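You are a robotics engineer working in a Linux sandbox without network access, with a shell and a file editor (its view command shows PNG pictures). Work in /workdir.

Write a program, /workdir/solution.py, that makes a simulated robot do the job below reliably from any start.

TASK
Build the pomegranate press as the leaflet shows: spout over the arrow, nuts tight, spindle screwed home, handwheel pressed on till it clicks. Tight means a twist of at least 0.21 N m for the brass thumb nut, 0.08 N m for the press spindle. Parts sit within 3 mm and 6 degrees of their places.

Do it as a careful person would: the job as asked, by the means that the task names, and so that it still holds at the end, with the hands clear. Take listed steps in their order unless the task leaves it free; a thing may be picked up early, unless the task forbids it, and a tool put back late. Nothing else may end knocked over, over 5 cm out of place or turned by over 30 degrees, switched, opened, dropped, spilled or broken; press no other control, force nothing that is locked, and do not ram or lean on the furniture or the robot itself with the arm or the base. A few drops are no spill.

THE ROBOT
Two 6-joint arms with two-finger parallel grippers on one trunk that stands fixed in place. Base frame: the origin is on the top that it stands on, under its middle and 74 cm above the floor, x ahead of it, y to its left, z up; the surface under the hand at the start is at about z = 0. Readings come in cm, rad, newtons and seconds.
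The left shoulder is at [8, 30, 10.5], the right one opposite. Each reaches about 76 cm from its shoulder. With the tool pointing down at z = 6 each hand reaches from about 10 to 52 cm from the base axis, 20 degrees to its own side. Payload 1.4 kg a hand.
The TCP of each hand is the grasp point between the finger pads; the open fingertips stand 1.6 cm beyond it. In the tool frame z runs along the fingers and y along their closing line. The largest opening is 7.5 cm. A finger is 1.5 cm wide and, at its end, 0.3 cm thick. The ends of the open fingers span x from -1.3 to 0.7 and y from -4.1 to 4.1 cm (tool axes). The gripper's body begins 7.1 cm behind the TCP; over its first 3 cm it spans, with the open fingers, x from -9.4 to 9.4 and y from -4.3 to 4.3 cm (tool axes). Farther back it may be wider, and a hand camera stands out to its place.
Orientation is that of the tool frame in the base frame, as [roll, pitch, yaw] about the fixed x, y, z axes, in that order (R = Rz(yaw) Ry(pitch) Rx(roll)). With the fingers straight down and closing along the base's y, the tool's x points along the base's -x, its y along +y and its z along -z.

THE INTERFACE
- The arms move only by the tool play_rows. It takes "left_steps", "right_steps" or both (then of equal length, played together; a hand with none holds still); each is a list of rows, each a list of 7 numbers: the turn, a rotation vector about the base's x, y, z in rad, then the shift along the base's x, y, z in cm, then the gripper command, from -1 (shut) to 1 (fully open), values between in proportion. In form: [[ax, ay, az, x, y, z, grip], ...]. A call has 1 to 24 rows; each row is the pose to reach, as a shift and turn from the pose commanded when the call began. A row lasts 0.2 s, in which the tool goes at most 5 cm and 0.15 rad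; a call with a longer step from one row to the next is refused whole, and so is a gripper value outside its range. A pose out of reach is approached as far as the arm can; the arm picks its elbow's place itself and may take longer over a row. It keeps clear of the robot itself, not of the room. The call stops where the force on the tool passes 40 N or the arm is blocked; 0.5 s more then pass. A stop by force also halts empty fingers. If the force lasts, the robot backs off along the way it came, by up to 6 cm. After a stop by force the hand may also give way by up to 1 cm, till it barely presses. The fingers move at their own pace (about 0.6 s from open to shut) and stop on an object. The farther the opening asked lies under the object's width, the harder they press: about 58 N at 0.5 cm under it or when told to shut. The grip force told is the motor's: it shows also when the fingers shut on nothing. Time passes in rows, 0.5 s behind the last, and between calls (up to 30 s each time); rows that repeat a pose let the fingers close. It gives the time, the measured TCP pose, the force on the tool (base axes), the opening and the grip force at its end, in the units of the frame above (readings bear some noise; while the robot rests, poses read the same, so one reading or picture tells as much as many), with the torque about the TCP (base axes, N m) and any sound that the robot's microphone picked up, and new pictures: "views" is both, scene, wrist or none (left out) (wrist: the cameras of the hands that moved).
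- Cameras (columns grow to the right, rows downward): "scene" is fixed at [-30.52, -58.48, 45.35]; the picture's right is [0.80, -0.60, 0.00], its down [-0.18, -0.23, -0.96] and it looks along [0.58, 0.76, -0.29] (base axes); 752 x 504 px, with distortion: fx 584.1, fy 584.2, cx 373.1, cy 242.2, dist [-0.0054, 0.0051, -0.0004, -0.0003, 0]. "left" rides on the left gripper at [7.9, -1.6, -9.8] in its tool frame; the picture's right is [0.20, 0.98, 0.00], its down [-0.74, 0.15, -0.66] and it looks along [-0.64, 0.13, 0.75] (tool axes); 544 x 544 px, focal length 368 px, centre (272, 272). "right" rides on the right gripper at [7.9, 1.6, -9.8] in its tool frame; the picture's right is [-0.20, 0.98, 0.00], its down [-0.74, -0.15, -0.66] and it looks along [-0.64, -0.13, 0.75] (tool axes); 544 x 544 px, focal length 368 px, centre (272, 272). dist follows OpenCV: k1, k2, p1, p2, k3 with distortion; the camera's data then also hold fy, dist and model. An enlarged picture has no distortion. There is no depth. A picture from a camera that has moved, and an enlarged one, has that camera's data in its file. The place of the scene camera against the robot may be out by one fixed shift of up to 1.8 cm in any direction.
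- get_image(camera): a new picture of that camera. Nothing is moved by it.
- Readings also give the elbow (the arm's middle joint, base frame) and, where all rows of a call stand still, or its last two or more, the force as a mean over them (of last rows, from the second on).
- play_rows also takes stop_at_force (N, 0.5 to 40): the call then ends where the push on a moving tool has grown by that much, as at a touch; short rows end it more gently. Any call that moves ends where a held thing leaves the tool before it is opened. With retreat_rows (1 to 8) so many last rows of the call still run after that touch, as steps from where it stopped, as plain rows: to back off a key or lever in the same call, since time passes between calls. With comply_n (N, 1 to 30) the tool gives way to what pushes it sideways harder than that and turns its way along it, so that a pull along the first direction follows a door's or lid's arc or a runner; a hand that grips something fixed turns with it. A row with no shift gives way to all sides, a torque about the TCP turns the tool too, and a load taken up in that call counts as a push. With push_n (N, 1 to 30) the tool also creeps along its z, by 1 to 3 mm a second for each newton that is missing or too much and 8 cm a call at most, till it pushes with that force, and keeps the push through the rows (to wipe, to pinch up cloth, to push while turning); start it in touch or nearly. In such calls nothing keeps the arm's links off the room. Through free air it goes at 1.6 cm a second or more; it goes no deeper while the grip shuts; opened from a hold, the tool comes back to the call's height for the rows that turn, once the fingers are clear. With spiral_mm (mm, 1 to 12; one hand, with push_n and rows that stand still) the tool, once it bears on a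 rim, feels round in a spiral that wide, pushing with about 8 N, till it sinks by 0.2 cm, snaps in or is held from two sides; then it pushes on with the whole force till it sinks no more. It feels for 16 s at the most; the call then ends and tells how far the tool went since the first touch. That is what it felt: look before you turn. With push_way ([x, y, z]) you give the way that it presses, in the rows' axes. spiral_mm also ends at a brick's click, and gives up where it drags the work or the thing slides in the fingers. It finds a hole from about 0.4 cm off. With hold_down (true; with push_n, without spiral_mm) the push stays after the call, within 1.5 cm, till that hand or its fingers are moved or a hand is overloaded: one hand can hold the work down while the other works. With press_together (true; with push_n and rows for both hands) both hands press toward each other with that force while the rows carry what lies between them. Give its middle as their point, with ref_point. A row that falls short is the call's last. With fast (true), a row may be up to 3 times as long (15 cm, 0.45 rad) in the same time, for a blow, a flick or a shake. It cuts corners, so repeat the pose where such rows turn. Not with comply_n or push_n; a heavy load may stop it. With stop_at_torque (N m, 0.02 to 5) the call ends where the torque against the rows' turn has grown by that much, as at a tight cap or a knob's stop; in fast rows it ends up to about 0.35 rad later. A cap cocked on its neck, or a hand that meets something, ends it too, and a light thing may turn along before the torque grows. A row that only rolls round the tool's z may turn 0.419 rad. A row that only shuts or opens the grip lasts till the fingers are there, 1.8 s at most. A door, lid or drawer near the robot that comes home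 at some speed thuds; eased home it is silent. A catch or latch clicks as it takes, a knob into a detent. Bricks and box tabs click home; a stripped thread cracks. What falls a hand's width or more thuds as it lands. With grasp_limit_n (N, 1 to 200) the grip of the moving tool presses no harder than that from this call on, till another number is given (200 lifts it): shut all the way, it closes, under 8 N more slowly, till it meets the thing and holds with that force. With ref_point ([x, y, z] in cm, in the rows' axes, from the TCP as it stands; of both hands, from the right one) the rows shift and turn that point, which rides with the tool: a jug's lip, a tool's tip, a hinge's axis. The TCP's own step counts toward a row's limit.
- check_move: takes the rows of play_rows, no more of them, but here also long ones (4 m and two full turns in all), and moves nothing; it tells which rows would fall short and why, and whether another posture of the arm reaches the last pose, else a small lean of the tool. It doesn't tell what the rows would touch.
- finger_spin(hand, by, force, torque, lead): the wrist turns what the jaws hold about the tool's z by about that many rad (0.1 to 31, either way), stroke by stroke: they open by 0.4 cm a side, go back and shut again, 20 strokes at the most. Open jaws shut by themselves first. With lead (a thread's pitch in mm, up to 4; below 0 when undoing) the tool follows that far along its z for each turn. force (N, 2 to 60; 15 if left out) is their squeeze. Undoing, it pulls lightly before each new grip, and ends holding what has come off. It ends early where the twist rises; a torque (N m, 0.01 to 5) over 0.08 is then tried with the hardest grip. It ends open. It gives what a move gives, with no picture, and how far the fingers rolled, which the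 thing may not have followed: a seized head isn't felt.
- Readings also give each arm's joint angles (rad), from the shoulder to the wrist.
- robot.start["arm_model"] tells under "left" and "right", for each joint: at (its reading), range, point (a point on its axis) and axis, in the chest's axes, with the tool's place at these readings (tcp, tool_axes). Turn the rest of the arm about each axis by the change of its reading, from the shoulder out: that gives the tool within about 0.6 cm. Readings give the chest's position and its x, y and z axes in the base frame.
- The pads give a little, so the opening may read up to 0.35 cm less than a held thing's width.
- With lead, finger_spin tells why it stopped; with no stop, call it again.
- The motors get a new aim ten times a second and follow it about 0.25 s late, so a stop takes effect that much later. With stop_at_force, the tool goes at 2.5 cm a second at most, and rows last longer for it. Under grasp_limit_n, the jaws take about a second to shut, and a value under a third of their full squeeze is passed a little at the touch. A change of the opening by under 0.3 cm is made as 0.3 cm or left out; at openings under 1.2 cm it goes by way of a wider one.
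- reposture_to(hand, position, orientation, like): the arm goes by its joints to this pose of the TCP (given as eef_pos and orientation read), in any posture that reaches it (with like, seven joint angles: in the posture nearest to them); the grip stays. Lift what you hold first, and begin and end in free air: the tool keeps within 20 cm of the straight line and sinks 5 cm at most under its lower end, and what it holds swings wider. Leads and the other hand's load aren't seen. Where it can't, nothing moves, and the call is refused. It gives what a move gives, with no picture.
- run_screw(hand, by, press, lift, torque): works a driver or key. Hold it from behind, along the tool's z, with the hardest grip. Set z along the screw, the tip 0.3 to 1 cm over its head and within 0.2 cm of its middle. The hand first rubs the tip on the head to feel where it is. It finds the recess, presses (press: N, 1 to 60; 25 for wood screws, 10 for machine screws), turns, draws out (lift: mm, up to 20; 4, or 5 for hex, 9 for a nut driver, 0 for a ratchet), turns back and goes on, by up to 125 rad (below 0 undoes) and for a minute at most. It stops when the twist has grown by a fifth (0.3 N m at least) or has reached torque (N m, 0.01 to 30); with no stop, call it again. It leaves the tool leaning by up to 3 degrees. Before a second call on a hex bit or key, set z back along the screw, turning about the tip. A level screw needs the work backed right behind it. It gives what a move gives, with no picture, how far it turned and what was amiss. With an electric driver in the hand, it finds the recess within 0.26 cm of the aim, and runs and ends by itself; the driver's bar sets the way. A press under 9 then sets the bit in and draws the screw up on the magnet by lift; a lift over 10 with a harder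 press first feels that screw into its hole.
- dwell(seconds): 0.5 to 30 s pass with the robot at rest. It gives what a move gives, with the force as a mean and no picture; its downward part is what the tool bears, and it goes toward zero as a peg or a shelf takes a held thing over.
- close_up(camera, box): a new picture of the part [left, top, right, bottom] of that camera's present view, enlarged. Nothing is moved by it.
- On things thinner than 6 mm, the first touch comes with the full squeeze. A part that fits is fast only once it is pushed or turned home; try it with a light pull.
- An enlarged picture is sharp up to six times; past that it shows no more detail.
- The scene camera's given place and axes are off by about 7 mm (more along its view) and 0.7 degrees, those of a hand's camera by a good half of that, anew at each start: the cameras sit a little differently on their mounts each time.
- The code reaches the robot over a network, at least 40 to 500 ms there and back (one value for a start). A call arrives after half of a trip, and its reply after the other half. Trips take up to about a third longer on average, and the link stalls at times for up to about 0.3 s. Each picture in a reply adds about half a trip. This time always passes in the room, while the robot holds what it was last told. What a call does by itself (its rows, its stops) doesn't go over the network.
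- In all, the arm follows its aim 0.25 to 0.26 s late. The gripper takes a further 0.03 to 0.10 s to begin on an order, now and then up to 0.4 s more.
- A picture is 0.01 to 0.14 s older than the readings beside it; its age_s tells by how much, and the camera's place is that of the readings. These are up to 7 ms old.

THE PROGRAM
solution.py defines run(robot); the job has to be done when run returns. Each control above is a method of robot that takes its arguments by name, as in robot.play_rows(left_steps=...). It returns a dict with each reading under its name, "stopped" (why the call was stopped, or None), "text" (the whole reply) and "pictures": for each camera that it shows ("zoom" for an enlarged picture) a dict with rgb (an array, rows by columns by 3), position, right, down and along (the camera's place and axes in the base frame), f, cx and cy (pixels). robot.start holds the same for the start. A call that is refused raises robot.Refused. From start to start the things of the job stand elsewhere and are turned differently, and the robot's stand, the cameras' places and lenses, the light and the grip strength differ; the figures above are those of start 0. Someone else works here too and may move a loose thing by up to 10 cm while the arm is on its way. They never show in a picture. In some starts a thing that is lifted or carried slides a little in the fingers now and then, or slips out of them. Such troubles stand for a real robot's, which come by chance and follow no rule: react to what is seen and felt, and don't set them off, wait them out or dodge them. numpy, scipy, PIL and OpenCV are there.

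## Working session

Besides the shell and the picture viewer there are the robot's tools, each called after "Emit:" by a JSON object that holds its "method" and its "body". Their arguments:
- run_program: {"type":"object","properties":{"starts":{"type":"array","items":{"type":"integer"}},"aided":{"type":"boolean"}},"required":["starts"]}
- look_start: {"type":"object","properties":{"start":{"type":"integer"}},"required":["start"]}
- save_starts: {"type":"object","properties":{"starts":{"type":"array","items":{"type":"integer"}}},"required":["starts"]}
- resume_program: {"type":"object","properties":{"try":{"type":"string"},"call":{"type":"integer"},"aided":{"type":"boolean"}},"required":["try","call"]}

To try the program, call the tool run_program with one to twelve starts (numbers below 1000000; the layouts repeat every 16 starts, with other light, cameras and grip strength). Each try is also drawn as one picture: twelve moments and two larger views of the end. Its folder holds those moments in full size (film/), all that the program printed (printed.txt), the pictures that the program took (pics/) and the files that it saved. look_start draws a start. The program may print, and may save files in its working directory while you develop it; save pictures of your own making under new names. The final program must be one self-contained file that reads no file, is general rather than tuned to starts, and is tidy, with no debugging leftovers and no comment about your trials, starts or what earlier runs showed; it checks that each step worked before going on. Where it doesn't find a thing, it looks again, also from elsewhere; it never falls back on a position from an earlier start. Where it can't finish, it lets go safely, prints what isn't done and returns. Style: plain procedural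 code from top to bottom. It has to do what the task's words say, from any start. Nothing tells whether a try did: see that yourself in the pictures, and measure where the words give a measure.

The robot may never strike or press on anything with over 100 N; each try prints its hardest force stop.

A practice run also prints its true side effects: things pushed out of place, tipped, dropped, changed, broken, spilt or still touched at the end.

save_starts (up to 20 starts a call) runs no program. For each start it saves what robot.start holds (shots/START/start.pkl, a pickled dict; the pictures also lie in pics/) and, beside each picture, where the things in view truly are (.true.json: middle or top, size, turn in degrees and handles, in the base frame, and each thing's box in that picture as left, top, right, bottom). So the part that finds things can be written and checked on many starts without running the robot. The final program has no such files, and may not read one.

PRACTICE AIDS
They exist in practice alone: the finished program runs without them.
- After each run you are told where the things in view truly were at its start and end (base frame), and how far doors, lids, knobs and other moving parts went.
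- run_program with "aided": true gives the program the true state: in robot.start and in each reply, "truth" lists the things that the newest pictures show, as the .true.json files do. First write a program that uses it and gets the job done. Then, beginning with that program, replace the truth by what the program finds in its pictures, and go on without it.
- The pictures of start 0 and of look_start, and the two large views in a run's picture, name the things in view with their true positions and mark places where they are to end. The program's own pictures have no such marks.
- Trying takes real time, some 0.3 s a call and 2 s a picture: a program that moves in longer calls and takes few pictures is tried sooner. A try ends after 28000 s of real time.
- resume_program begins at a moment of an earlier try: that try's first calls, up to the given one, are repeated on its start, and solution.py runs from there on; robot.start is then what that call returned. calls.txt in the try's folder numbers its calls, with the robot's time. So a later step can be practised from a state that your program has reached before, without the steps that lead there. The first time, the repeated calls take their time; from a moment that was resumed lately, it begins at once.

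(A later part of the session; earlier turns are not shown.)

```bash
cd /workdir && wc -l src/* dev/*.py && cat src/1_geometry.py src/2_parts.py src/3_state.py
```

```text
   291 src/1_geometry.py
   119 src/2_parts.py
   117 src/3_state.py
   365 src/4_vision.py
   270 src/5_motion.py
   103 src/6_survey.py
   269 src/7_handling.py
   116 src/8_assembly.py
    59 dev/ba.py
    70 dev/dimfit.py
    55 dev/dimfit2.py
    28 dev/dims.py
    15 dev/e1.py
    27 dev/e2.py
    33 dev/e3.py
    12 dev/e4.py
    17 dev/e5.py
     8 dev/e6.py
    15 dev/e7.py
     6 dev/ed.py
    32 dev/errfit.py
    44 dev/exp_base.py
    22 dev/fake.py
    51 dev/fingerfit.py
   113 dev/geo.py
    60 dev/hooks.py
    35 dev/kin.py
    14 dev/mk.py
    32 dev/off.py
    68 dev/parts_with_D.py
    21 dev/replay.py
    18 dev/tools.py
    19 dev/truth.py
  2524 total
"""Builds the pomegranate press, step by step as its leaflet shows.

Every part is a small solid model whose edges are fitted to the pictures of the
hand cameras.  One Kalman filter holds the poses of the parts together with the
errors of the arms and of the camera mounts, so that each picture also corrects
the hand.  Lengths are in cm, angles in rad; poses are 4 x 4 matrices.
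"""
import functools

import cv2
import numpy as np
from numpy.linalg import inv, norm
from scipy.sparse.csgraph import dijkstra
from scipy.spatial import ConvexHull
from scipy.spatial.transform import Rotation

DEG = np.pi / 180


# ---------------------------------------------------------------- poses

def turn(axis, angle):
    """A turn about x, y or z (0, 1, 2); the angle may be an array."""
    i, j = (axis + 1) % 3, (axis + 2) % 3
    pose = np.zeros(np.shape(angle) + (4, 4)) + np.eye(4)
    pose[..., i, i] = pose[..., j, j] = np.cos(angle)
    pose[..., j, i], pose[..., i, j] = np.sin(angle), -np.sin(angle)
    return pose


def shift(x=0.0, y=0.0, z=0.0):
    """A shift; its parts may be arrays."""
    pose = np.zeros(np.shape(x + y + z) + (4, 4)) + np.eye(4)
    pose[..., 0, 3], pose[..., 1, 3], pose[..., 2, 3] = x, y, z
    return pose


def twist(six):
    """The pose of a rotation vector followed by a shift."""
    pose = shift(*six[3:])
    pose[:3, :3] = Rotation.from_rotvec(six[:3]).as_matrix()
    return pose


def untwist(pose):
    return np.concatenate([Rotation.from_matrix(pose[..., :3, :3]).as_rotvec(), pose[..., :3, 3]], -1)


def adjoint(pose):
    """Carries small twists from the pose's own frame into its parent's."""
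    axes = pose[:3, :3]
    return np.block([[axes, np.zeros((3, 3))], [np.cross(pose[:3, 3], axes.T).T, axes]])


def carry(pose, points):
    return points @ np.swapaxes(pose[..., :3, :3], -1, -2) + pose[..., None, :3, 3]


def unit(vectors):
    return vectors / (norm(vectors, axis=-1, keepdims=True) + 1e-12)


def tilt_of(pose):
    return np.arccos(np.clip(pose[..., 2, 2], -1, 1))


# ---------------------------------------------------------------- the arms

SIDES = {"left": 1.0, "right": -1.0}
JOINT_LOW = np.array([-2.583, -1.536, 0.035, -1.536, 0.035, -2.059])
JOINT_HIGH = np.array([3.019, 2.059, 3.054, 1.536, 3.107, 2.059])
UPPER_ARM, FOREARM, WRIST, HAND = 26.4, (24.5, 0, 6.0), 7.4, (4.4, 0, 16.63)
DOWN = turn(1, np.pi)
MOUNT = {"left": twist([-0.5995, -0.4878, 1.3024, 7.86, -1.625, -9.795]),
         "right": twist([-0.5147, -0.6324, 1.6887, 7.86, 1.625, -9.795])}


def links(side, joints):
    """Frames of the shoulder, the elbow, the forearm's end, the wrist and the tool."""
    sign, q = SIDES[side], np.moveaxis(joints, -1, 0)
    shoulder = shift(6, 30 * sign, 10.5) @ turn(2, -sign * q[0]) @ shift(2) @ turn(1, q[1])
    elbow = shoulder @ shift(z=UPPER_ARM) @ turn(1, q[2] - np.pi / 2)
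    forearm = elbow @ shift(*FOREARM) @ turn(1, q[3] - np.pi / 2)
    wrist = forearm @ shift(z=-WRIST) @ turn(0, sign * (q[4] - np.pi / 2))
    return shoulder, elbow, forearm, wrist, wrist @ turn(2, sign * q[5]) @ DOWN @ shift(*HAND)


def forward(side, joints):
    return links(side, joints)[-1]


def inverse(side, tool):
    """Joint angles for tool poses; nan where they are out of reach."""
    sign = SIDES[side]
    x, y, z = np.moveaxis(tool[..., :3, 3] - tool[..., :3, :3] @ HAND - [6, 30 * sign, 10.5], -1, 0)
    swing = np.arctan2(y, x)
    axes = turn(2, -swing) @ tool @ DOWN
    pitch = np.arctan2(axes[..., 0, 2], axes[..., 2, 2])
    out, up = np.hypot(x, y) - 2 + WRIST * np.sin(pitch), z + WRIST * np.cos(pitch)
    a, b, c = UPPER_ARM, norm(FOREARM), np.hypot(out, up)
    c = np.where((c < a + b - 0.15) & (c > 9) & (np.hypot(x, y) > 5), c, np.nan)
    shoulder = np.arctan2(out, up) - np.arccos((a * a + c * c - b * b) / (2 * a * c))
    elbow = np.pi - np.arccos((a * a + b * b - c * c) / (2 * a * b)) + np.arctan2(FOREARM[2], FOREARM[0])
    return np.stack([-sign * swing, shoulder, elbow, pitch + np.pi - shoulder - elbow,
                     np.pi / 2 - sign * np.arcsin(np.clip(axes[..., 1, 2], -1, 1)),
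                     sign * np.arctan2(axes[..., 1, 0], axes[..., 1, 1])], -1)


def joint_room(joints):
    """How far the joints are from their nearest limit; below zero if out of reach."""
    room = np.minimum(joints - JOINT_LOW, JOINT_HIGH - joints) - [0.6, 0, 0, 0, 0.3, 0]
    return np.nan_to_num(room.min(-1), nan=-1.0)


def tool_jacobian(side, joints):
    """The tool's twist, in its own frame, for each joint."""
    return untwist(inv(forward(side, joints)) @ forward(side, joints + 1e-5 * np.eye(6))).T / 1e-5


# ---------------------------------------------------------------- the gripper's shape

# Cuts through a finger in the tool frame: z, back x, front x, thickness.
FINGER = np.array([[1.56, -0.5, 0.58, 0.27], [0.0, -1.78, 0.67, 0.47], [-1.36, -2.9, 0.74, 0.66],
                   [-3.27, -4.5, 0.79, 1.4], [-5.0, -7.3, 0.82, 2.2], [-5.7, -8.6, 0.82, 2.6],
                   [-7.1, -8.6, 0.82, 2.6]])


@functools.lru_cache(maxsize=None)
def hand_balls(side, opening):
    """Balls (x, y, z, radius) that fill the gripper and its camera."""
    balls = []
    for z in (1.42, 1.05, 0.65, 0.2, -0.3, -0.85, -1.6, -2.5, -3.5, -4.6, -6.1):
        back, front, thick = (np.interp(-z, -FINGER[:, 0], FINGER[:, k]) for k in (1, 2, 3))
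        radius, count = thick / 2, int((front - back - thick) / (0.25 + thick * 0.6)) + 2
        balls += [(x, sign * (opening / 2 + radius), z, radius) for sign in (1, -1)
                  for x in np.linspace(back + radius, front - radius, count)]
    balls += [(x, y, -8.3, 1.8) for x in (-7.8, -5.5, -3.1, -0.8) for y in (-2.8, 0, 2.8)]
    balls += [(-4.4, 0, z, 3.7) for z in (-11.5, -14.0, -16.6)]
    balls += [(x, -0.2 * x * SIDES[side], z, r) for x, z, r in ((2.5, -12, 1.4), (5.5, -11.3, 1.4), (8.6, -10.6, 2.1))]
    return np.array(balls)


@functools.lru_cache(maxsize=None)
def hand_hulls(opening):
    """The gripper as convex pieces, each given by its planes."""
    pieces = [[(x, sign * (opening / 2 + y), z) for z, back, front, thick in FINGER[cuts]
               for x in (back, front) for y in (0, thick)]
              for sign in (1, -1) for cuts in ([0, 1, 2], [2, 3], [3, 4, 6])]
    pieces.append([(x, y, z) for x in (-9.4, 0.2) for y in (-4.7, 4.7) for z in (-5.8, -24)])
    return [np.unique(ConvexHull(piece).equations.round(5), axis=0) for piece in pieces]


def hidden_by_hand(opening, eye, points):
    """Which points the gripper hides from the eye; all in the tool frame."""
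    hidden = np.zeros(len(points), bool)
    for planes in hand_hulls(round(opening, 1)):
        rate = (points - eye) @ planes[:, :3].T + 1e-9
        meet = (0.1 - planes[:, :3] @ eye - planes[:, 3]) / rate
        hidden |= np.where(rate < 0, meet, 0).max(1).clip(0) < np.where(rate > 0, meet, 1).min(1).clip(max=1)
    return hidden


def finger_edges():
    """The outline of the wide open fingers as the hand's camera sees it: points and directions."""
    corners = np.array([[0.53, 0, 1.53], [0.59, 0.26, 1.57], [0.74, 0.66, -1.36], [0.8, 1.75, -4.1],
                        [-0.49, 0, 1.51], [-1.75, 0, 0.04], [-3.1, 0.06, -1.62]]) + [0, 3.75, 0]
    rows = [np.r_[(corners[a] + t * (corners[b] - corners[a])) * mirror, (corners[b] - corners[a]) * mirror]
            for a, b, count in ((0, 1, 2), (1, 2, 10), (2, 3, 14), (0, 4, 3), (4, 5, 8), (5, 6, 6))
            for t in (np.arange(count) + 0.5) / count for mirror in ([1, 1, 1], [1, -1, 1])]
    return np.c_[rows, np.ones(len(rows))]


# ---------------------------------------------------------------- solids

def slab(half_x, half_y, corner, low, high, hole=0.0, at=np.eye(4), edges="tbs", solid=True, bevel=0.04):
    """An upright prism with round corners and perhaps a round hole.

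    edges names what shows in a picture: t top, b bottom, s sides, T and B the
    hole's top and bottom, c the top as the rim of a cut-out.
    """
    return dict(half=(half_x, half_y), corner=corner, low=low, high=high, hole=hole, at=at, edges=edges,
                solid=solid, bevel=bevel, middle=(at @ [0, 0, (low + high) / 2, 1])[:3],
                radius=norm([np.hypot(half_x - corner, half_y - corner) + corner, (high - low) / 2]))


def disc(radius, low, high, **more):
    return slab(radius, radius, radius, low, high, **more)


def slab_distance(piece, points):
    """Signed distance of points, given in the slab's frame."""
    x, y, z = points[..., 0], points[..., 1], points[..., 2]
    u, v = np.abs(x) - piece["half"][0] + piece["corner"], np.abs(y) - piece["half"][1] + piece["corner"]
    flat = np.hypot(u.clip(0), v.clip(0)) + np.maximum(u, v).clip(max=0) - piece["corner"]
    if piece["hole"]:
        flat = np.maximum(flat, piece["hole"] - np.hypot(x, y))
    flat, tall = flat + piece["bevel"], np.maximum(piece["low"] - z, z - piece["high"]) + piece["bevel"]
    return np.hypot(flat.clip(0), tall.clip(0)) + np.maximum(flat, tall).clip(max=0) - piece["bevel"]


@functools.lru_cache(maxsize=None)
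def outline(half_x, half_y, corner, step):
    """Points round a rectangle with round corners, with their outward normals."""
    points, normals = [], []
    for k, signs in enumerate(((1, 1), (-1, 1), (-1, -1), (1, -1))):
        centre = np.multiply(signs, (half_x - corner, half_y - corner))
        count = max(int(corner * np.pi / 2 / step + 0.7), 3 * (corner >= min(half_x, half_y)))
        for angle in (k + (np.arange(count) + 0.5) / max(count, 1)) * np.pi / 2:
            normals.append(np.array([np.cos(angle), np.sin(angle)]))
            points.append(centre + corner * normals[-1])
        normal = np.array([np.cos((k + 1) * np.pi / 2), np.sin((k + 1) * np.pi / 2)])
        length = 2 * ((half_x, half_y)[k % 2] - corner)
        count = int(length / step + 0.7)
        for way in (np.arange(count) + 0.5) / max(count, 1) * length:
            normals.append(normal)
            points.append(centre + corner * normal + way * np.array([-normal[1], normal[0]]))
    return np.pad(np.reshape(points, (-1, 2)), ((0, 0), (0, 1))), np.pad(np.reshape(normals, (-1, 2)), ((0, 0), (0, 1)))


def slab_edges(piece, eye, step):
    """Edge samples that face the eye: point, direction and weight (outlines count more than creases)."""
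    rows, corner, up = [np.zeros((0, 7))], piece["corner"], np.array([0.0, 0, 1])
    for letter in piece["edges"].replace("s", ""):
        size = (piece["hole"],) * 3 if letter in "TB" else (*piece["half"], corner)
        points, wall = outline(*size, step)
        face = -up if letter in "bB" else up
        points = points + up * piece["low" if letter in "bB" else "high"]
        wall = wall if letter in "tb" else -wall
        along, view = np.cross(wall, face), unit(eye - points)
        least, most = np.sort([(view * wall).sum(1), view @ face], axis=0)
        out = unit(np.cross(along, view))
        out *= np.sign((out * (wall + face)).sum(1))[:, None]
        out[least > 0] = unit(wall + face)[least > 0]
        crease = 0.35 * (least > 0.08) if letter in "tb" else 0.7
        weight = np.where(least > 0, crease * (piece["bevel"] < 0.3), most > 0)
        rows.append(np.c_[points + piece["bevel"] * (out - wall - face), along, weight][weight > 0])
    if "s" in piece["edges"]:
        count = max(1, int((piece["high"] - piece["low"]) / step + 0.3))
        heights = np.interp(np.arange(count) + 0.5, (0, count), (piece["low"], piece["high"]))
        for signs in np.array([(1, 1), (-1, 1), (-1, -1), (1, -1)]):
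            centre = signs * np.subtract(piece["half"], corner)
            view = eye[:2] - centre
            angles = np.arctan2(view[1], view[0]) + np.array([1, -1]) * np.arccos(min(1, corner / norm(view)))
            lines = [(out, 1.0) for out in np.c_[np.cos(angles), np.sin(angles)]
                     if min(out * signs) >= 0 and norm(view) > corner]
            if corner < min(0.2, *piece["half"]) and min(view * signs) > 0.15 * norm(view):
                lines.append((unit(signs), 0.35))
            rows += [np.c_[np.tile(centre + corner * out, (count, 1)), heights, np.tile([0, 0, 1, weight], (count, 1))]
                     for out, weight in lines]
    return np.vstack(rows)


def hidden_by(solids, eye, points, grow):
    """Which points the slabs, grown a little, hide from the eye; all in the model's frame."""
    hidden = np.zeros(len(points), bool)
    for piece in solids:
        if piece["solid"] and len(points):
            frame = inv(piece["at"])
            start = carry(frame, eye[None])[0]
            rays, pad = carry(frame, points) - start + 1e-9, max(grow, 0)
            box = np.array([[-piece["half"][0], -piece["half"][1], piece["low"]], [*piece["half"], piece["high"]]])
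            meet = (box[:, None] + [[[-pad]], [[pad]]] - start) / rays
            first = meet.min(0).max(1).clip(0)
            last = np.minimum(meet.max(0).min(1), 1 - (3 * pad + 0.02) / norm(rays, axis=1))
            near = np.flatnonzero((first < last) & ~hidden)
            ways = first[near, None] + (last - first)[near, None] * np.linspace(0.02, 0.98, 16)
            hidden[near] = slab_distance(piece, start + ways[..., None] * rays[near, None]).min(1) < grow
    return hidden


def model_edges(solids, eye, step):
    """The edge samples of a model that the eye sees; all in the model's frame."""
    step, rows = 1.25 ** round(np.log(step) / np.log(1.25)), []
    for piece in solids:
        edges = slab_edges(piece, carry(inv(piece["at"]), eye[None])[0], step)
        rows.append(np.c_[carry(piece["at"], edges[:, :3]), edges[:, 3:6] @ piece["at"][:3, :3].T, edges[:, 6]])
    edges = np.vstack(rows)
    return edges[~hidden_by(solids, eye, edges[:, :3], -0.03)]


def model_balls(solids):
    """Balls (x, y, z, radius) that line a model's surface."""
    balls = []
    for piece in solids:
        if piece["solid"]:
            radius = min(*piece["half"], (piece["high"] - piece["low"]) / 2, 0.6)
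            points, normals = outline(*piece["half"], piece["corner"], 1.2)
            low, high = piece["low"] + radius, piece["high"] - radius
            for z in np.linspace(low, high, int((high - low) / 1.2 + 1.7)):
                balls.append(np.c_[carry(piece["at"], points - radius * normals + [0, 0, z]), np.full(len(points), radius)])
    return np.vstack(balls)


# ---------------------------------------------------------------- the parts

ROUND = 24      # a round part looks the same after any turn; it is planned in this many steps
# Ranges of log(red / green), log(green / blue) and log(green) against the gripper's grey.
RED, BLACK = [(0.45, 1.5), (-0.3, 0.2), (-1.0, 0.7)], [(-0.17, 0.15), (-0.2, 0.15), (-1.1, 0.35)]
STEEL, BRASS = [(-0.35, 0.17), (-0.2, 0.15), (-0.1, 1.8)], [(0.0, 0.6), (0.75, 1.7), (-0.4, 1.8)]
OAK, PINE = [(0.1, 0.65), (0.18, 0.72), (-0.6, 0.9)], [(-0.02, 0.28), (0.1, 0.45), (0.15, 1.6)]


def kind_of(solids, colour, folds=1, two_ended=False, rests=(), perch=0.03, share=0.5, painted=None):
    """A model with the turns about z that leave it alike (folds), the ways in which it can lie besides
    standing, how high it may perch on other things, the share of its edges that a picture has to show, and
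    how many of its solids have the colour."""
    balls = model_balls(solids) if colour else np.zeros((1, 4))
    middle = (balls[:, :3].min(0) + balls[:, :3].max(0)) / 2
    alike = turn(2, np.arange(folds) * 2 * np.pi / folds)
    if two_ended:
        alike = np.vstack([alike, alike @ shift(z=2 * middle[2]) @ DOWN])
    return dict(solids=solids, colour=colour, folds=folds, alike=alike, rests=[np.eye(4), *rests], perch=perch,
                share=share, balls=balls, skin=model_balls(solids[:painted])[:, :3] if colour else None,
                middle=middle, radius=(norm(balls[:, :3] - middle, axis=1) + balls[:, 3]).max())


def lying(height, tilt, along):
    """The pose of a part that is tipped over by tilt, with the point along its axis at this height."""
    return shift(z=height) @ turn(0, tilt * DEG) @ shift(z=-along)


def cut_out(half_x, half_y, corner, top, at):
    return slab(half_x, half_y, corner, top - 0.5, top, at=at, edges="c", solid=False, bevel=0)


def moved_by(solids, pose):
    return [dict(piece, at=pose @ piece["at"], middle=carry(pose, piece["middle"][None])[0]) for piece in solids]


POSTS = [shift(-9.2), shift(9.2)]
SLOTS = [turn(2, k * np.pi / 4) @ shift(y=4.4) for k in range(8)]
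RACK_PLACES = [shift(x, y, 0.5) for x in (-6.75, -2.25, 2.25, 6.75) for y in (-2.4, 2.4)]
BLOCK_PLACES = [shift(0.6, y, 2.5) for y in (-2, 2)]
KINDS = {
    "base": kind_of([slab(11, 7.5, 2, 2.8, 4, bevel=0.15), slab(10.6, 7.1, 1.8, 0, 3, edges="")] + [piece for at in POSTS for piece in (
        disc(1.1, 3.9, 5.2, at=at, edges=""), disc(0.75, 5.2, 16, at=at, edges="ts"),
        disc(0.4, 16, 19.6, at=at, edges="ts", bevel=0.1))]
                    + [slab(0.6, 0.3, 0.05, 4, 4.8, at=at @ shift(y=3.05), edges="") for at in SLOTS[1::2]], RED, 2, painted=1),
    "pan": kind_of([disc(7, 0, 2.15, hole=6.72, edges="tbsT"), disc(6.9, 0, 0.3, edges=""),
                    disc(0.55, 7, 9.4, at=shift(z=0.85) @ turn(0, np.pi / 2), edges="ts")]
                   + [slab(0.4, 0.35, 0.05, 0, 1.4, at=at @ shift(y=1.9), edges="") for at in SLOTS[1::2]], STEEL),
    "floor": kind_of([disc(5.7, 0, 1.75, hole=3.35, edges="tbsT", bevel=0.08), disc(3.5, 0, 0.4, edges="")]
                     + [cut_out(1.48, 0.43, 0.02, 1.65, at) for at in SLOTS], BLACK, 8),
    "stave": kind_of([slab(1.45, 0.385, 0.06, 0, 7.5, bevel=0.06)], OAK, 2, True, [lying(0.39, 90, 3.75)], perch=0.1),
    "hoop": kind_of([disc(5.56, 0, 1.8, hole=5.25, bevel=0.08), disc(5.5, 1.45, 1.8, hole=4.07, edges="T")], STEEL, ROUND),
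    "plunger": kind_of([disc(3.85, 0, 1.3, bevel=0.1), disc(1.1, 1.3, 8.27, edges="ts")], PINE, ROUND,
                       rests=[lying(2.6, 111.5, 3.8)]),
    "bar": kind_of([slab(10.9, 1.7, 1.56, 0, 1.57, bevel=0.1), cut_out(0.65, 0.65, 0.65, 1.57, shift())]
                   + [cut_out(0.49, 0.49, 0.49, 1.57, at) for at in POSTS], RED, 2),
    "washer": kind_of([disc(1.2, 0, 0.25, hole=0.43, edges="tbT")], STEEL, ROUND, True),
    "nut": kind_of([disc(1.38, 0.64, 2, hole=0.4, edges="tbsT"), disc(0.96, 0, 0.66, hole=0.4, edges="bsB")], BRASS, ROUND,
                   rests=[lying(1.38, 90, 1.2), lying(0, 180, 2)], perch=0.1),
    "spindle": kind_of([disc(0.6, 0, 4.4, edges="bs", bevel=0.12), disc(1.4, 4.4, 6), disc(0.5, 6, 7, edges="ts", bevel=0.08)],
                       STEEL, ROUND, rests=[lying(1.2, 80, 3.7)], perch=0.1),
    "wheel": kind_of([disc(3.56, 0, 0.86, hole=2.63, edges="tbTB", bevel=0.42), disc(2.8, 0.2, 0.7, edges=""),
                      disc(1.2, 0, 2.36, edges="ts", bevel=0.3)], BLACK, ROUND),
    "rack": kind_of([slab(9.5, 4, 1.05, 0, 1.9)], PINE, 2),
    "block": kind_of([slab(8.5, 4, 0.6, 0, 1.72), cut_out(0.68, 0.68, 0.68, 1.72, shift(5.75))]
                     + [slab(2, 0.3, 0.05, -0.8, 0, at=at, edges="") for at in BLOCK_PLACES], PINE),
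    # Seen from the base: the leaflet behind it, the wall, and the other kit's housing and leaflet.
    "room": kind_of([slab(24, 15, 0.1, -3, 0, at=shift(y=21) @ turn(0, 63 * DEG) @ shift(y=15), edges=""),
                     slab(22, 15, 0.1, -3, 0, at=shift(64, 21) @ turn(0, 63 * DEG) @ shift(y=15), edges=""),
                     slab(110, 3, 0.1, 0, 70, at=shift(10, 42), edges=""),
                     slab(8, 10, 1.2, 0, 10.5, at=shift(51, 13.5), edges="")], None),
}
for holder, part, places, colour in (("rack", "stave", RACK_PLACES, OAK), ("block", "washer", BLOCK_PLACES, PINE)):
    KINDS["full " + holder] = kind_of(KINDS[holder]["solids"] + [piece for place in places for piece in moved_by(
        KINDS[part]["solids"], place)], colour, KINDS[holder]["folds"])


def pinches(places, width, pitches, depths, free=35):
    """Ways to grip a part: rows of tool pose in the part's frame, width between the pads, and cost.

    At each place the pads close along y.  The tool is pitched about that line, at little cost up to free
    degrees, and the place lies depth beyond the TCP.
    """
    return [(place @ turn(1, -pitch * DEG) @ DOWN @ shift(0.35 - 0.3 * depth, 0, -depth), width,
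             0.25 * (pitch / free) ** 2 + 1.2 * (depth - depths[0]) + cost)
            for place, cost in places for pitch in pitches for depth in depths]


def round_the_wall(radius, height, angles):
    return [(turn(2, angle * DEG) @ shift(0, radius, height) @ turn(2, flip), 0) for angle in angles for flip in (0, np.pi)]


SLIGHT, STEEP, ALL_ROUND = range(-30, 31, 10), range(-40, 71, 10), range(-150, 151, 10)
GRASPS = {
    "pan": pinches(round_the_wall(6.86, 1.5, range(0, 360, 15)), 0.35, range(-45, 46, 15), (0.6, 0.9), 20),
    "floor": pinches(round_the_wall(4.5, 1.25, (0, 22.5)), 2.45, range(-40, 41, 10), (1.0, 1.25), 20),
    "stave": pinches([(shift(z=6.8), 0)], 0.77, STEEP, (0.5, 0.8, 1.1), 25)
             + pinches([(shift(z=6.5) @ turn(2, np.pi / 2), 1.5)], 2.9, ALL_ROUND, (0.8, 1.3), 70),
    "hoop": pinches(round_the_wall(4.78, 1.55, (0,)), 1.6, range(-40, 41, 10), (0.3, 0.6), 20),
    "plunger": pinches([(shift(z=z), 0) for z in (7.2, 6.2, 5.2)], 2.2, range(-110, 111, 10), (0.3, 0.8)),
    "bar": pinches([(shift(x, 0, 0.95), (x / 2.5) ** 2) for x in range(-6, 7)], 3.4, range(-60, 61, 10), (0.65, 0.9), 50),
    "washer": pinches([(shift(z=0.125), 0)], 2.4, STEEP, (1.0, 1.2, 1.35)),
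    "nut": pinches([(shift(z=1.35), 0)], 2.76, ALL_ROUND, (0.6, 0.9), 50),
    "spindle": pinches([(shift(z=5.2), 0)], 2.8, ALL_ROUND, (0.5, 0.9), 50),
    "wheel": pinches([(shift(z=1.75), 0)], 2.4, STEEP, (0.85, 1.05, 1.25)),
}


def fitting(entry, rise, lift=3.0, drop=0.0, thread=0.0):
    """How a part goes in: from this high over its place it meets others, the hand comes from rise above and has
    lifted it by lift, it is let go drop above its place, and its thread, if any, has this pitch."""
    return dict(entry=entry, rise=rise, lift=lift, drop=drop, thread=thread)


FITTINGS = {"pan": fitting(0.7, 5), "floor": fitting(1.85, 5), "stave": fitting(1.3, 9, 9), "hoop": fitting(1.45, 3.5),
            "plunger": fitting(6.6, 8.5, 5), "bar": fitting(3.6, 5.2), "washer": fitting(2.0, 3.2, drop=0.8),
            "nut": fitting(1.8, 3.3, thread=0.15), "spindle": fitting(3.2, 4.7, thread=0.2), "wheel": fitting(1.0, 2.5)}


# ---------------------------------------------------------------- what is known

WORLD = {}      # the robot, the filter's covariance and a few settings
ARMS = {}       # readings, commands and calibration of each arm
THINGS = []     # what has been found, each with its pose
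WOBBLE = np.repeat([0.25 * DEG, 0.13], 3)       # the part of the hand's error that changes with posture


class Trouble(Exception):
    """A step has not worked."""


def add_states(spread):
    """Gives the filter further unknowns; returns where they begin."""
    count = len(WORLD["cov"])
    WORLD["cov"] = np.pad(WORLD["cov"], (0, len(spread)))
    WORLD["cov"][count:, count:] = np.diag(np.square(spread))
    return count


def begin(robot):
    WORLD.update(robot=robot, cov=np.zeros((0, 0)), random=np.random.default_rng(0), keep_out=[], spots=[], decoys=[])
    THINGS.clear()
    for side in SIDES:
        # Unknowns of an arm: joint offsets, wobble of the hand, place of the camera.
        first = add_states(np.r_[np.array([1.2, 1.2, 1.2, 2.5, 2.5, 3.0]) * DEG, WOBBLE, [0.4 * DEG] * 3, 0.3, 0.3, 0.5])
        read = read_pose(robot.start, side)
        ARMS[side] = dict(first=first, offsets=np.zeros(6), wobble=np.zeros(6), mount=MOUNT[side], load=None,
                          joints=inverse(side, read), seen_at=inverse(side, read), command=read, grip=7.5, opening=7.5,
                          lead=np.tile([0, 0.33 * DEG], (6, 1)), lead_cov=np.tile(np.diag([0.3 * DEG, 0.2 * DEG]) ** 2, (6, 1, 1)),
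                          way=np.zeros(6), astray=False,
                          origin=robot.start["pictures"][side]["position"] - (read @ MOUNT[side])[:3, 3])


def read_pose(reply, side):
    pose = shift(*reply[side + "_eef_pos"])
    pose[:3, :3] = Rotation.from_euler("xyz", reply[side + "_orientation"]).as_matrix()
    return pose


def tool_at(side, joints=None):
    """Where the tool truly is at these joint readings (the present ones if none are given)."""
    arm = ARMS[side]
    return forward(side, (arm["joints"] if joints is None else joints) + arm["offsets"]) @ twist(arm["wobble"])


def joints_for(side, tool):
    """The joint readings at which the tool truly has this pose."""
    return inverse(side, tool @ inv(twist(ARMS[side]["wobble"]))) - ARMS[side]["offsets"]


def pose_of(thing):
    """A held thing's pose is kept in the tool frame, any other in the base frame."""
    return tool_at(thing["hand"]) @ thing["pose"] if thing["hand"] else thing["pose"]


def middle_of(kind, pose):
    return carry(pose, KINDS[kind]["middle"][None])[0]


def spread_of(pose, tilt, spin, flat, tall):
    """Covariance of a pose in its own frame, from spreads along the axes of its parent frame."""
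    axes = np.kron(np.eye(2), pose[:3, :3])
    return axes.T @ np.diag(np.square([tilt * DEG, tilt * DEG, spin * DEG, flat, flat, tall])) @ axes


def set_pose(thing, pose, cov, hand=None):
    """Starts a thing's pose afresh."""
    own = slice(thing["first"], thing["first"] + 6)
    WORLD["cov"][own] = WORLD["cov"][:, own] = 0
    thing.update(pose=pose, hand=hand, lost=False)
    loosen(thing, cov)


def loosen(thing, cov):
    """Makes a thing's pose less certain; the spin of a round thing is no unknown."""
    own, free = slice(thing["first"], thing["first"] + 6), np.ones(6)
    free[2] = KINDS[thing["kind"]]["folds"] != ROUND
    WORLD["cov"][own, own] += cov * np.outer(free, free)


def add_thing(kind, pose, cov):
    THINGS.append(dict(kind=kind, first=add_states(np.zeros(6)), placed=False))
    set_pose(THINGS[-1], pose, cov)
    return THINGS[-1]


def tie(thing, pose, rates, hand=None):
    """Gives a thing a pose whose error follows the filter's other unknowns at these rates."""
    own, shared = slice(thing["first"], thing["first"] + 6), rates @ WORLD["cov"]
    shared[:, own] = shared @ rates.T
    WORLD["cov"][own], WORLD["cov"][:, own] = shared, shared.T
    thing.update(pose=pose, hand=hand)


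def attach(anchor, kind, offset, spreads):
    """Adds a thing that lies at this offset from another, give or take the spreads."""
    thing = add_thing(kind, np.eye(4), np.zeros((6, 6)))
    tie(thing, anchor["pose"] @ offset, adjoint(inv(offset)) @ own_rates(anchor["first"]))
    loosen(thing, spread_of(thing["pose"], *spreads))
    return thing


def own_rates(first):
    return np.eye(len(WORLD["cov"]))[first:first + 6]


def things_of(kind):
    return [thing for thing in THINGS if thing["kind"] == kind and not thing["lost"]]


def obstacles(ignore=()):
    """The solids and poses of the robot's body and of all known things that stand about."""
    return [(ROBOT_BODY, np.eye(4))] + [(KINDS[thing["kind"]]["solids"], thing["pose"]) for thing in THINGS
                                        if not (thing["hand"] or thing["lost"] or any(thing is other for other in ignore))]
```

```bash
cd /workdir && cat src/5_motion.py
```

```text
# ---------------------------------------------------------------- keeping clear

ARM_BALLS = np.array([[0, 0, 0, 5, 4.6], [0, 0, 0, 13, 4.0], [0, 0, 0, 20, 4.0], [1, 0, 0, 0, 5.2], [1, 6, 0, 6, 4.2],
                      [1, 12, 0, 6, 3.4], [1, 18, 0, 6, 3.4], [2, 0, 0, 0, 4.4], [2, 0, 0, -4.5, 4.4]])   # link, centre, radius
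ROBOT_BODY = [disc(5.5, 0, 80)] + [disc(5.5, 0, 11, at=shift(6, 30 * sign)) for sign in SIDES.values()]
PARKED = np.array([-0.5, -0.55, 1.5, 1.25, np.pi / 2, 0])       # where an arm waits while the other one works


def arm_balls(side, joints, opening, load=None):
    """Centres and radii of balls that fill the arm, the hand and its load (kind, pose in the hand)."""
    frames, balls = links(side, joints + ARMS[side]["offsets"]), hand_balls(side, round(opening, 1))
    if load:
        lining = KINDS[load[0]]["balls"]
        balls = np.vstack([balls, np.c_[carry(load[1], lining[:, :3]), lining[:, 3]]])
    centres = [carry(frames[int(ball[0])], ball[None, 1:4]) for ball in ARM_BALLS]
    centres.append(carry(frames[-1] @ twist(ARMS[side]["wobble"]), balls[:, :3]))
    return np.concatenate(centres, -2), np.r_[ARM_BALLS[:, 4], balls[:, 3]]


def load_of(side):
    thing = ARMS[side]["load"]
    return thing and (thing["kind"], thing["pose"])


def gaps_to(solids, pose, centres, radii):
    """The least gap from each set of balls to a model; exact up to 3 cm."""
    gaps = np.full(len(centres), 3.0)
    pieces = [piece for piece in solids if piece["solid"]]
    reach = max([0] + [norm(piece["middle"]) + piece["radius"] for piece in pieces]) + 3 + radii
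    rows, balls = np.nonzero(np.square(centres - pose[:3, 3]).sum(-1) < reach ** 2)
    for piece in pieces if len(rows) else ():
        points = carry(inv(pose @ piece["at"]), centres[rows, balls])
        near = (np.abs(points[:, :2]) - piece["half"]).max(1) < 3 + radii[balls]
        np.minimum.at(gaps, rows[near], slab_distance(piece, points[near]) - radii[balls[near]])
    return gaps


def clearance(side, joints, opening, load=None, ignore=()):
    """The least gap from the arm to the table, the things and the robot, for each row of joint readings."""
    centres, radii = arm_balls(side, np.reshape(joints, (-1, 6)), opening, load)
    hand, big = slice(len(ARM_BALLS), None), radii > 1.3
    gaps = [(centres[..., 2] - radii).min(1)]
    gaps += [(norm(centres[:, hand] - centres[:, k, None], axis=2) - radii[hand]).min(1) - radii[k] for k in range(3)]
    gaps += [gaps_to([piece], np.eye(4), centres[:, hand], radii[hand]) for piece in WORLD["keep_out"]]
    gaps += [gaps_to(solids, pose, centres[:, 1:], radii[1:]) for solids, pose in obstacles(ignore)]
    parked = np.array([frame[:3, 3] for frame in links(other_side(side), PARKED)])
    gaps.append((norm(centres[:, big, None] - parked, axis=3) - radii[big, None]).min((1, 2)) - 15)
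    return np.min(gaps, 0).clip(max=3)


def other_side(side):
    return "right" if side == "left" else "left"


def well_clear(side, joints, terminals):
    """Which postures are high and clear enough; less is asked near and straight above the terminals (tool pose, gap)."""
    tools, gap, height = tool_at(side, joints), 2.0, 13.0
    for tool, its_gap in terminals:
        aside = norm(tools[:, :2, 3] - tool[:2, 3], axis=1)
        gap = np.minimum(gap, min(1.5, its_gap - 0.25) + 0.08 * aside + 0.7 * norm((tools - tool)[:, :3, :3], axis=(1, 2)))
        height = np.minimum(height, tool[2, 3] - 1 + 0.5 * aside)
    return ((tools[:, 2, 3] > height) & (joint_room(inverse(side, forward(side, joints))) > -0.01)
            & (clearance(side, joints, ARMS[side]["opening"], load_of(side)) > gap))


def leg_is_free(side, begin, end, terminals):
    rough = arm_balls(side, np.linspace(begin, end, 6), ARMS[side]["opening"], load_of(side))[0]
    path = np.linspace(begin, end, int(norm(np.diff(rough, axis=0), axis=2).max(1).sum() / 1.2) + 3)
    return well_clear(side, path[2::4], terminals).all() and well_clear(side, path, terminals).all()


def route(side, goal):
    """Joint waypoints from here to the goal, on a random road map; None if there is no way."""
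    ends, random = np.array([ARMS[side]["joints"], goal]), WORLD["random"]
    tools = tool_at(side, ends)
    terminals = list(zip(tools, clearance(side, ends, ARMS[side]["opening"], load_of(side))))
    if leg_is_free(side, *ends, terminals):
        return ends
    moves = [(0, 0, z) for z in (2, 4, 7, 11, 15)] + [(way * np.cos(angle), way * np.sin(angle), z) for way, z in (
        (4, 2), (7, 7), (11, 5)) for angle in np.arange(12) * np.pi / 6]
    exits = joints_for(side, shift(*np.transpose(moves))[:, None] @ tools).reshape(-1, 6)
    for count in (200, 500, 600, 600, 600):
        nodes = ends[0] + random.uniform(-0.3, 1.3, (count, 1)).clip(0, 1) * (ends[1] - ends[0])
        nodes += random.uniform(0.2, 1, (count, 1)) * random.normal([0, -0.25, -0.35, 0, 0, 0], [0.3, 0.25, 0.25, 0.2, 0.25, 0.4], (count, 6))
        nodes[:, 3] = nodes[:, 3].clip(max=JOINT_HIGH[3] - 0.05)
        nodes = np.vstack([nodes, exits])
        nodes = nodes[joint_room(nodes) > 0.03]
        nodes = np.vstack([ends, nodes[well_clear(side, nodes, terminals)]])
        cost, checked = norm((nodes[:, None] - nodes) * [1.5, 1.5, 1.2, 0.8, 0.6, 0.4], axis=2) ** 1.15 + 0.25, set()
        for _ in range(count // 2):
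            before, chain = dijkstra(cost, indices=0, return_predecessors=True)[1], [1]
            while chain[0] > 0:
                chain.insert(0, before[chain[0]])
            if chain[0] < 0:
                break
            for a, b in zip(chain, chain[1:]):
                if (a, b) not in checked and not leg_is_free(side, nodes[a], nodes[b], terminals):
                    near_a, near_b = cost[a] < 0.5, cost[b] < 0.5
                    near_a[a] = near_b[b] = True
                    cost *= 1 + 0.25 * (np.outer(near_a, near_b) | np.outer(near_b, near_a)) * (cost > 0.5)
                    cost[a, b] = cost[b, a] = 0
                    break
                checked.add((a, b))
            else:
                return nodes[chain]
    return None


# ---------------------------------------------------------------- moving

def take_readings(reply):
    for side, arm in ARMS.items():
        joints = inverse(side, read_pose(reply, side))
        arm["joints"] = joints if joint_room(joints) > -0.5 else np.delete(reply[side + "_joint angles"], 2)
        arm["opening"] = max(reply[side + "_gripper_width"], 0.0)
    return reply


def play(side, path, grip=None, **options):
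    """Plays joint readings as rows.  The aim leads each joint by its sag and by the slack that its friction leaves."""
    arm, last, aims = ARMS[side], ARMS[side]["joints"], [ARMS[side]["command"]]
    arm["grip"] = arm["grip"] if grip is None else float(np.clip(grip, 0, 7.5))
    for joints in path:
        arm["way"], last = (arm["way"] + (joints - last) / (0.11 * DEG)).clip(-1, 1), joints
        start, step = aims[-1], untwist(inv(aims[-1]) @ forward(side, joints + arm["lead"][:, 0] + arm["lead"][:, 1] * arm["way"]))
        count = int(max(norm(step[:3]) / 0.148, norm(step[3:]) / 4.8)) + 1
        aims += [start @ twist(step * (k + 1) / count) for k in range(count)]
    for first in range(1, len(aims), 24):
        reply = send_rows(side, aims[first:first + 24], **options)
        if reply["stopped"]:
            break
    return reply


def send_rows(side, aims, **options):
    arm = ARMS[side]
    rows = [[*untwist(aim @ inv(arm["command"]))[:3].tolist(), *(aim - arm["command"])[:3, 3].tolist(),
             arm["grip"] / 3.75 - 1] for aim in aims]
    reply = take_readings(WORLD["robot"].play_rows(**{side + "_steps": rows}, **options))
    reply["stopped"] = reply["stopped"] or "out of reach" in reply["text"]
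    arm["command"] = forward(side, arm["joints"]) if reply["stopped"] else aims[-1]
    arm["astray"] = arm["astray"] or bool(reply["stopped"])
    return reply


def set_grip(side, opening, **options):
    """Moves the fingers alone; returns the opening that they end at."""
    ARMS[side]["grip"] = float(np.clip(opening, 0, 7.5))
    send_rows(side, [ARMS[side]["command"]] * 3, **options)
    return ARMS[side]["opening"]


def resync(side):
    """After a stop the commanded pose is unknown; an absolute move on the spot makes it known again."""
    arm = ARMS[side]
    aim = forward(side, arm["joints"])
    take_readings(WORLD["robot"].reposture_to(
        hand=side, position=aim[:3, 3].tolist(), orientation=Rotation.from_matrix(aim[:3, :3]).as_euler("xyz").tolist(),
        like=np.insert(arm["joints"], 2, 0).tolist()))
    arm.update(command=aim, astray=False)


def paced(side, path, pace):
    """Rows along a fine joint path, at most pace cm apart, easing in and out."""
    steps = untwist(inv(forward(side, path[:-1])) @ forward(side, path[1:]))
    effort = np.max([norm(steps[:, :3], axis=1) / 0.135, norm(steps[:, 3:], axis=1) / pace,
                     np.abs(np.diff(path, axis=0)).max(1) / 0.17], 0)
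    effort = np.r_[0, np.cumsum(effort + 1e-9)]
    count = int(effort[-1]) + 1 + min(3, int(effort[-1] * 1.5))
    speed = np.minimum(np.minimum(np.arange(count) + 1, (np.arange(count)[::-1] + 0.6) * 0.8), 2.0)
    marks = np.cumsum(speed) / speed.sum() * effort[-1]
    return np.transpose([np.interp(marks, effort, joint) for joint in path.T])


def learn_lead(side, start, goal):
    """Learns each joint's sag and slack from where a move through free air has ended."""
    arm, rates = ARMS[side], np.c_[np.ones(6), ARMS[side]["way"]]
    arm["lead_cov"] += np.diag([0.35 * DEG, 0.08 * DEG]) ** 2 * (min(norm(goal - start), 1) + 0.01)
    shared = np.einsum("jab,jb->ja", arm["lead_cov"], rates)
    gain = shared / ((shared * rates).sum(1, keepdims=True) + (0.12 * DEG) ** 2)
    arm["lead"] = (arm["lead"] + gain * (goal - arm["joints"]).clip(-DEG, DEG)[:, None]).clip([-3 * DEG, 0], [3 * DEG, DEG])
    arm["lead_cov"] -= gain[:, :, None] * shared[:, None]


def straight(side, tool):
    """The joint readings along the straight way to a pose."""
    start = tool_at(side)
    step = untwist(inv(start) @ tool)
    path = joints_for(side, start @ np.array([twist(step * part) for part in np.linspace(0, 1, 13)]))
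    if joint_room(path).min() < -0.03:
        raise Trouble("a straight move is out of reach")
    return path


def glide(side, tool, pace=1.2, touch=False, grip=None):
    """Moves the tool straight to a pose; touch says that it may meet something."""
    path = straight(side, tool)
    if play(side, paced(side, path, pace), grip)["stopped"] and not touch:
        raise Trouble("the arm was stopped on its way")
    if not touch:
        learn_lead(side, path[0], path[-1])


def settle(side, tool, within, pace=1.2, point=(0, 0, 0)):
    """Moves to a pose in free air and corrects till the point (tool frame) is that near."""
    for _ in range(4):
        miss = tool_at(side) - tool
        note("  settle", (miss @ [*point, 1])[:3], norm(miss[:3, :3]) / DEG / 1.41, *ARMS[side]["lead"].T / DEG)  #DBG
        if norm((miss @ [*point, 1])[:3] * [1, 1, 0.6]) < within and norm(miss[:3, :3]) < 1.2 * DEG:
            break
        glide(side, tool, pace)


def travel(side, goal, grip=None):
    """Goes to these joint readings by a free way; the fingers narrow at its start or widen at its end."""
    arm = ARMS[side]
    if goal is not PARKED:
        park(other_side(side))
    if arm["astray"]:
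        resync(side)
    if grip is not None and grip < arm["grip"] - 0.3:
        set_grip(side, grip)
    waypoints = route(side, goal)
    if waypoints is None:
        raise Trouble("the arm finds no free way")
    rows = np.vstack([paced(side, np.linspace(a, b, 15), 4.0) for a, b in zip(waypoints, waypoints[1:])])
    if play(side, rows)["stopped"]:
        raise Trouble("the arm was stopped on its way")
    learn_lead(side, waypoints[0], goal)
    if grip is not None and abs(grip - arm["grip"]) > 0.3:
        set_grip(side, grip)


def park(side):
    if norm(ARMS[side]["joints"] - PARKED) > 0.1:
        travel(side, PARKED)


def pointing(x, y, z, yaw=0.0, pitch=0.0):
    """A tool pose: fingers down, turned by yaw, their tips leaning away from the camera by pitch."""
    return shift(x, y, z) @ turn(2, yaw * DEG) @ turn(1, -pitch * DEG) @ DOWN


def views_of(side, place, distance, slant, avoid):
    """Costs and postures of the best views that show a place above the fingers, from about this far and slant,
    and not from the direction avoid."""
    tilt, around, roll = WORLD["random"].uniform(0, [60 * DEG, 2 * np.pi, 2 * np.pi], (20000, 3)).T
    aside, lower, farther = WORLD["random"].normal(0, 1.2, (3, 20000))
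    sights = shift(*place) @ turn(2, around) @ turn(1, tilt) @ shift(z=distance * np.exp(0.16 * farther))
    joints = joints_for(side, sights @ DOWN @ turn(2, roll) @ turn(0, 0.06 * lower - 0.35) @ turn(1, 0.12 * aside) @ inv(MOUNT[side]))
    cost = (aside ** 2 + lower ** 2 + farther ** 2 + np.square((tilt / DEG - slant) / 15)
            + 8 * np.exp(-np.square(norm(sights[:, :3, 2] - avoid, axis=1) / 0.35))
            + 0.6 * norm(joints - ARMS[side]["joints"], axis=1) + 1.5 * (norm(ARMS[side]["joints"] - PARKED) < 0.1))
    best = np.flatnonzero((joint_room(joints) > 0.05) & (cost < 18))
    best = best[tool_at(side, joints[best])[:, 2, 3] > 7]
    best = best[np.argsort(cost[best])[:700]]
    best = best[clearance(side, joints[best], 7.5, load_of(side)) > 2] if len(best) else best
    return [(cost[index], side, joints[index]) for index in best[:4]]


def look_at(place, distance, slant=0.0, avoid=np.zeros(3)):
    """Brings a hand's camera to where it sees a place well; gives that hand, or None if there is no such view."""
    for _, side, joints in sorted((view for side in SIDES for view in views_of(side, place, distance, slant, avoid)),
                                  key=lambda view: view[0]):
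        if route(side, joints) is not None:
            travel(side, joints, None if ARMS[side]["load"] else 7.5)
            return side
    return None
```

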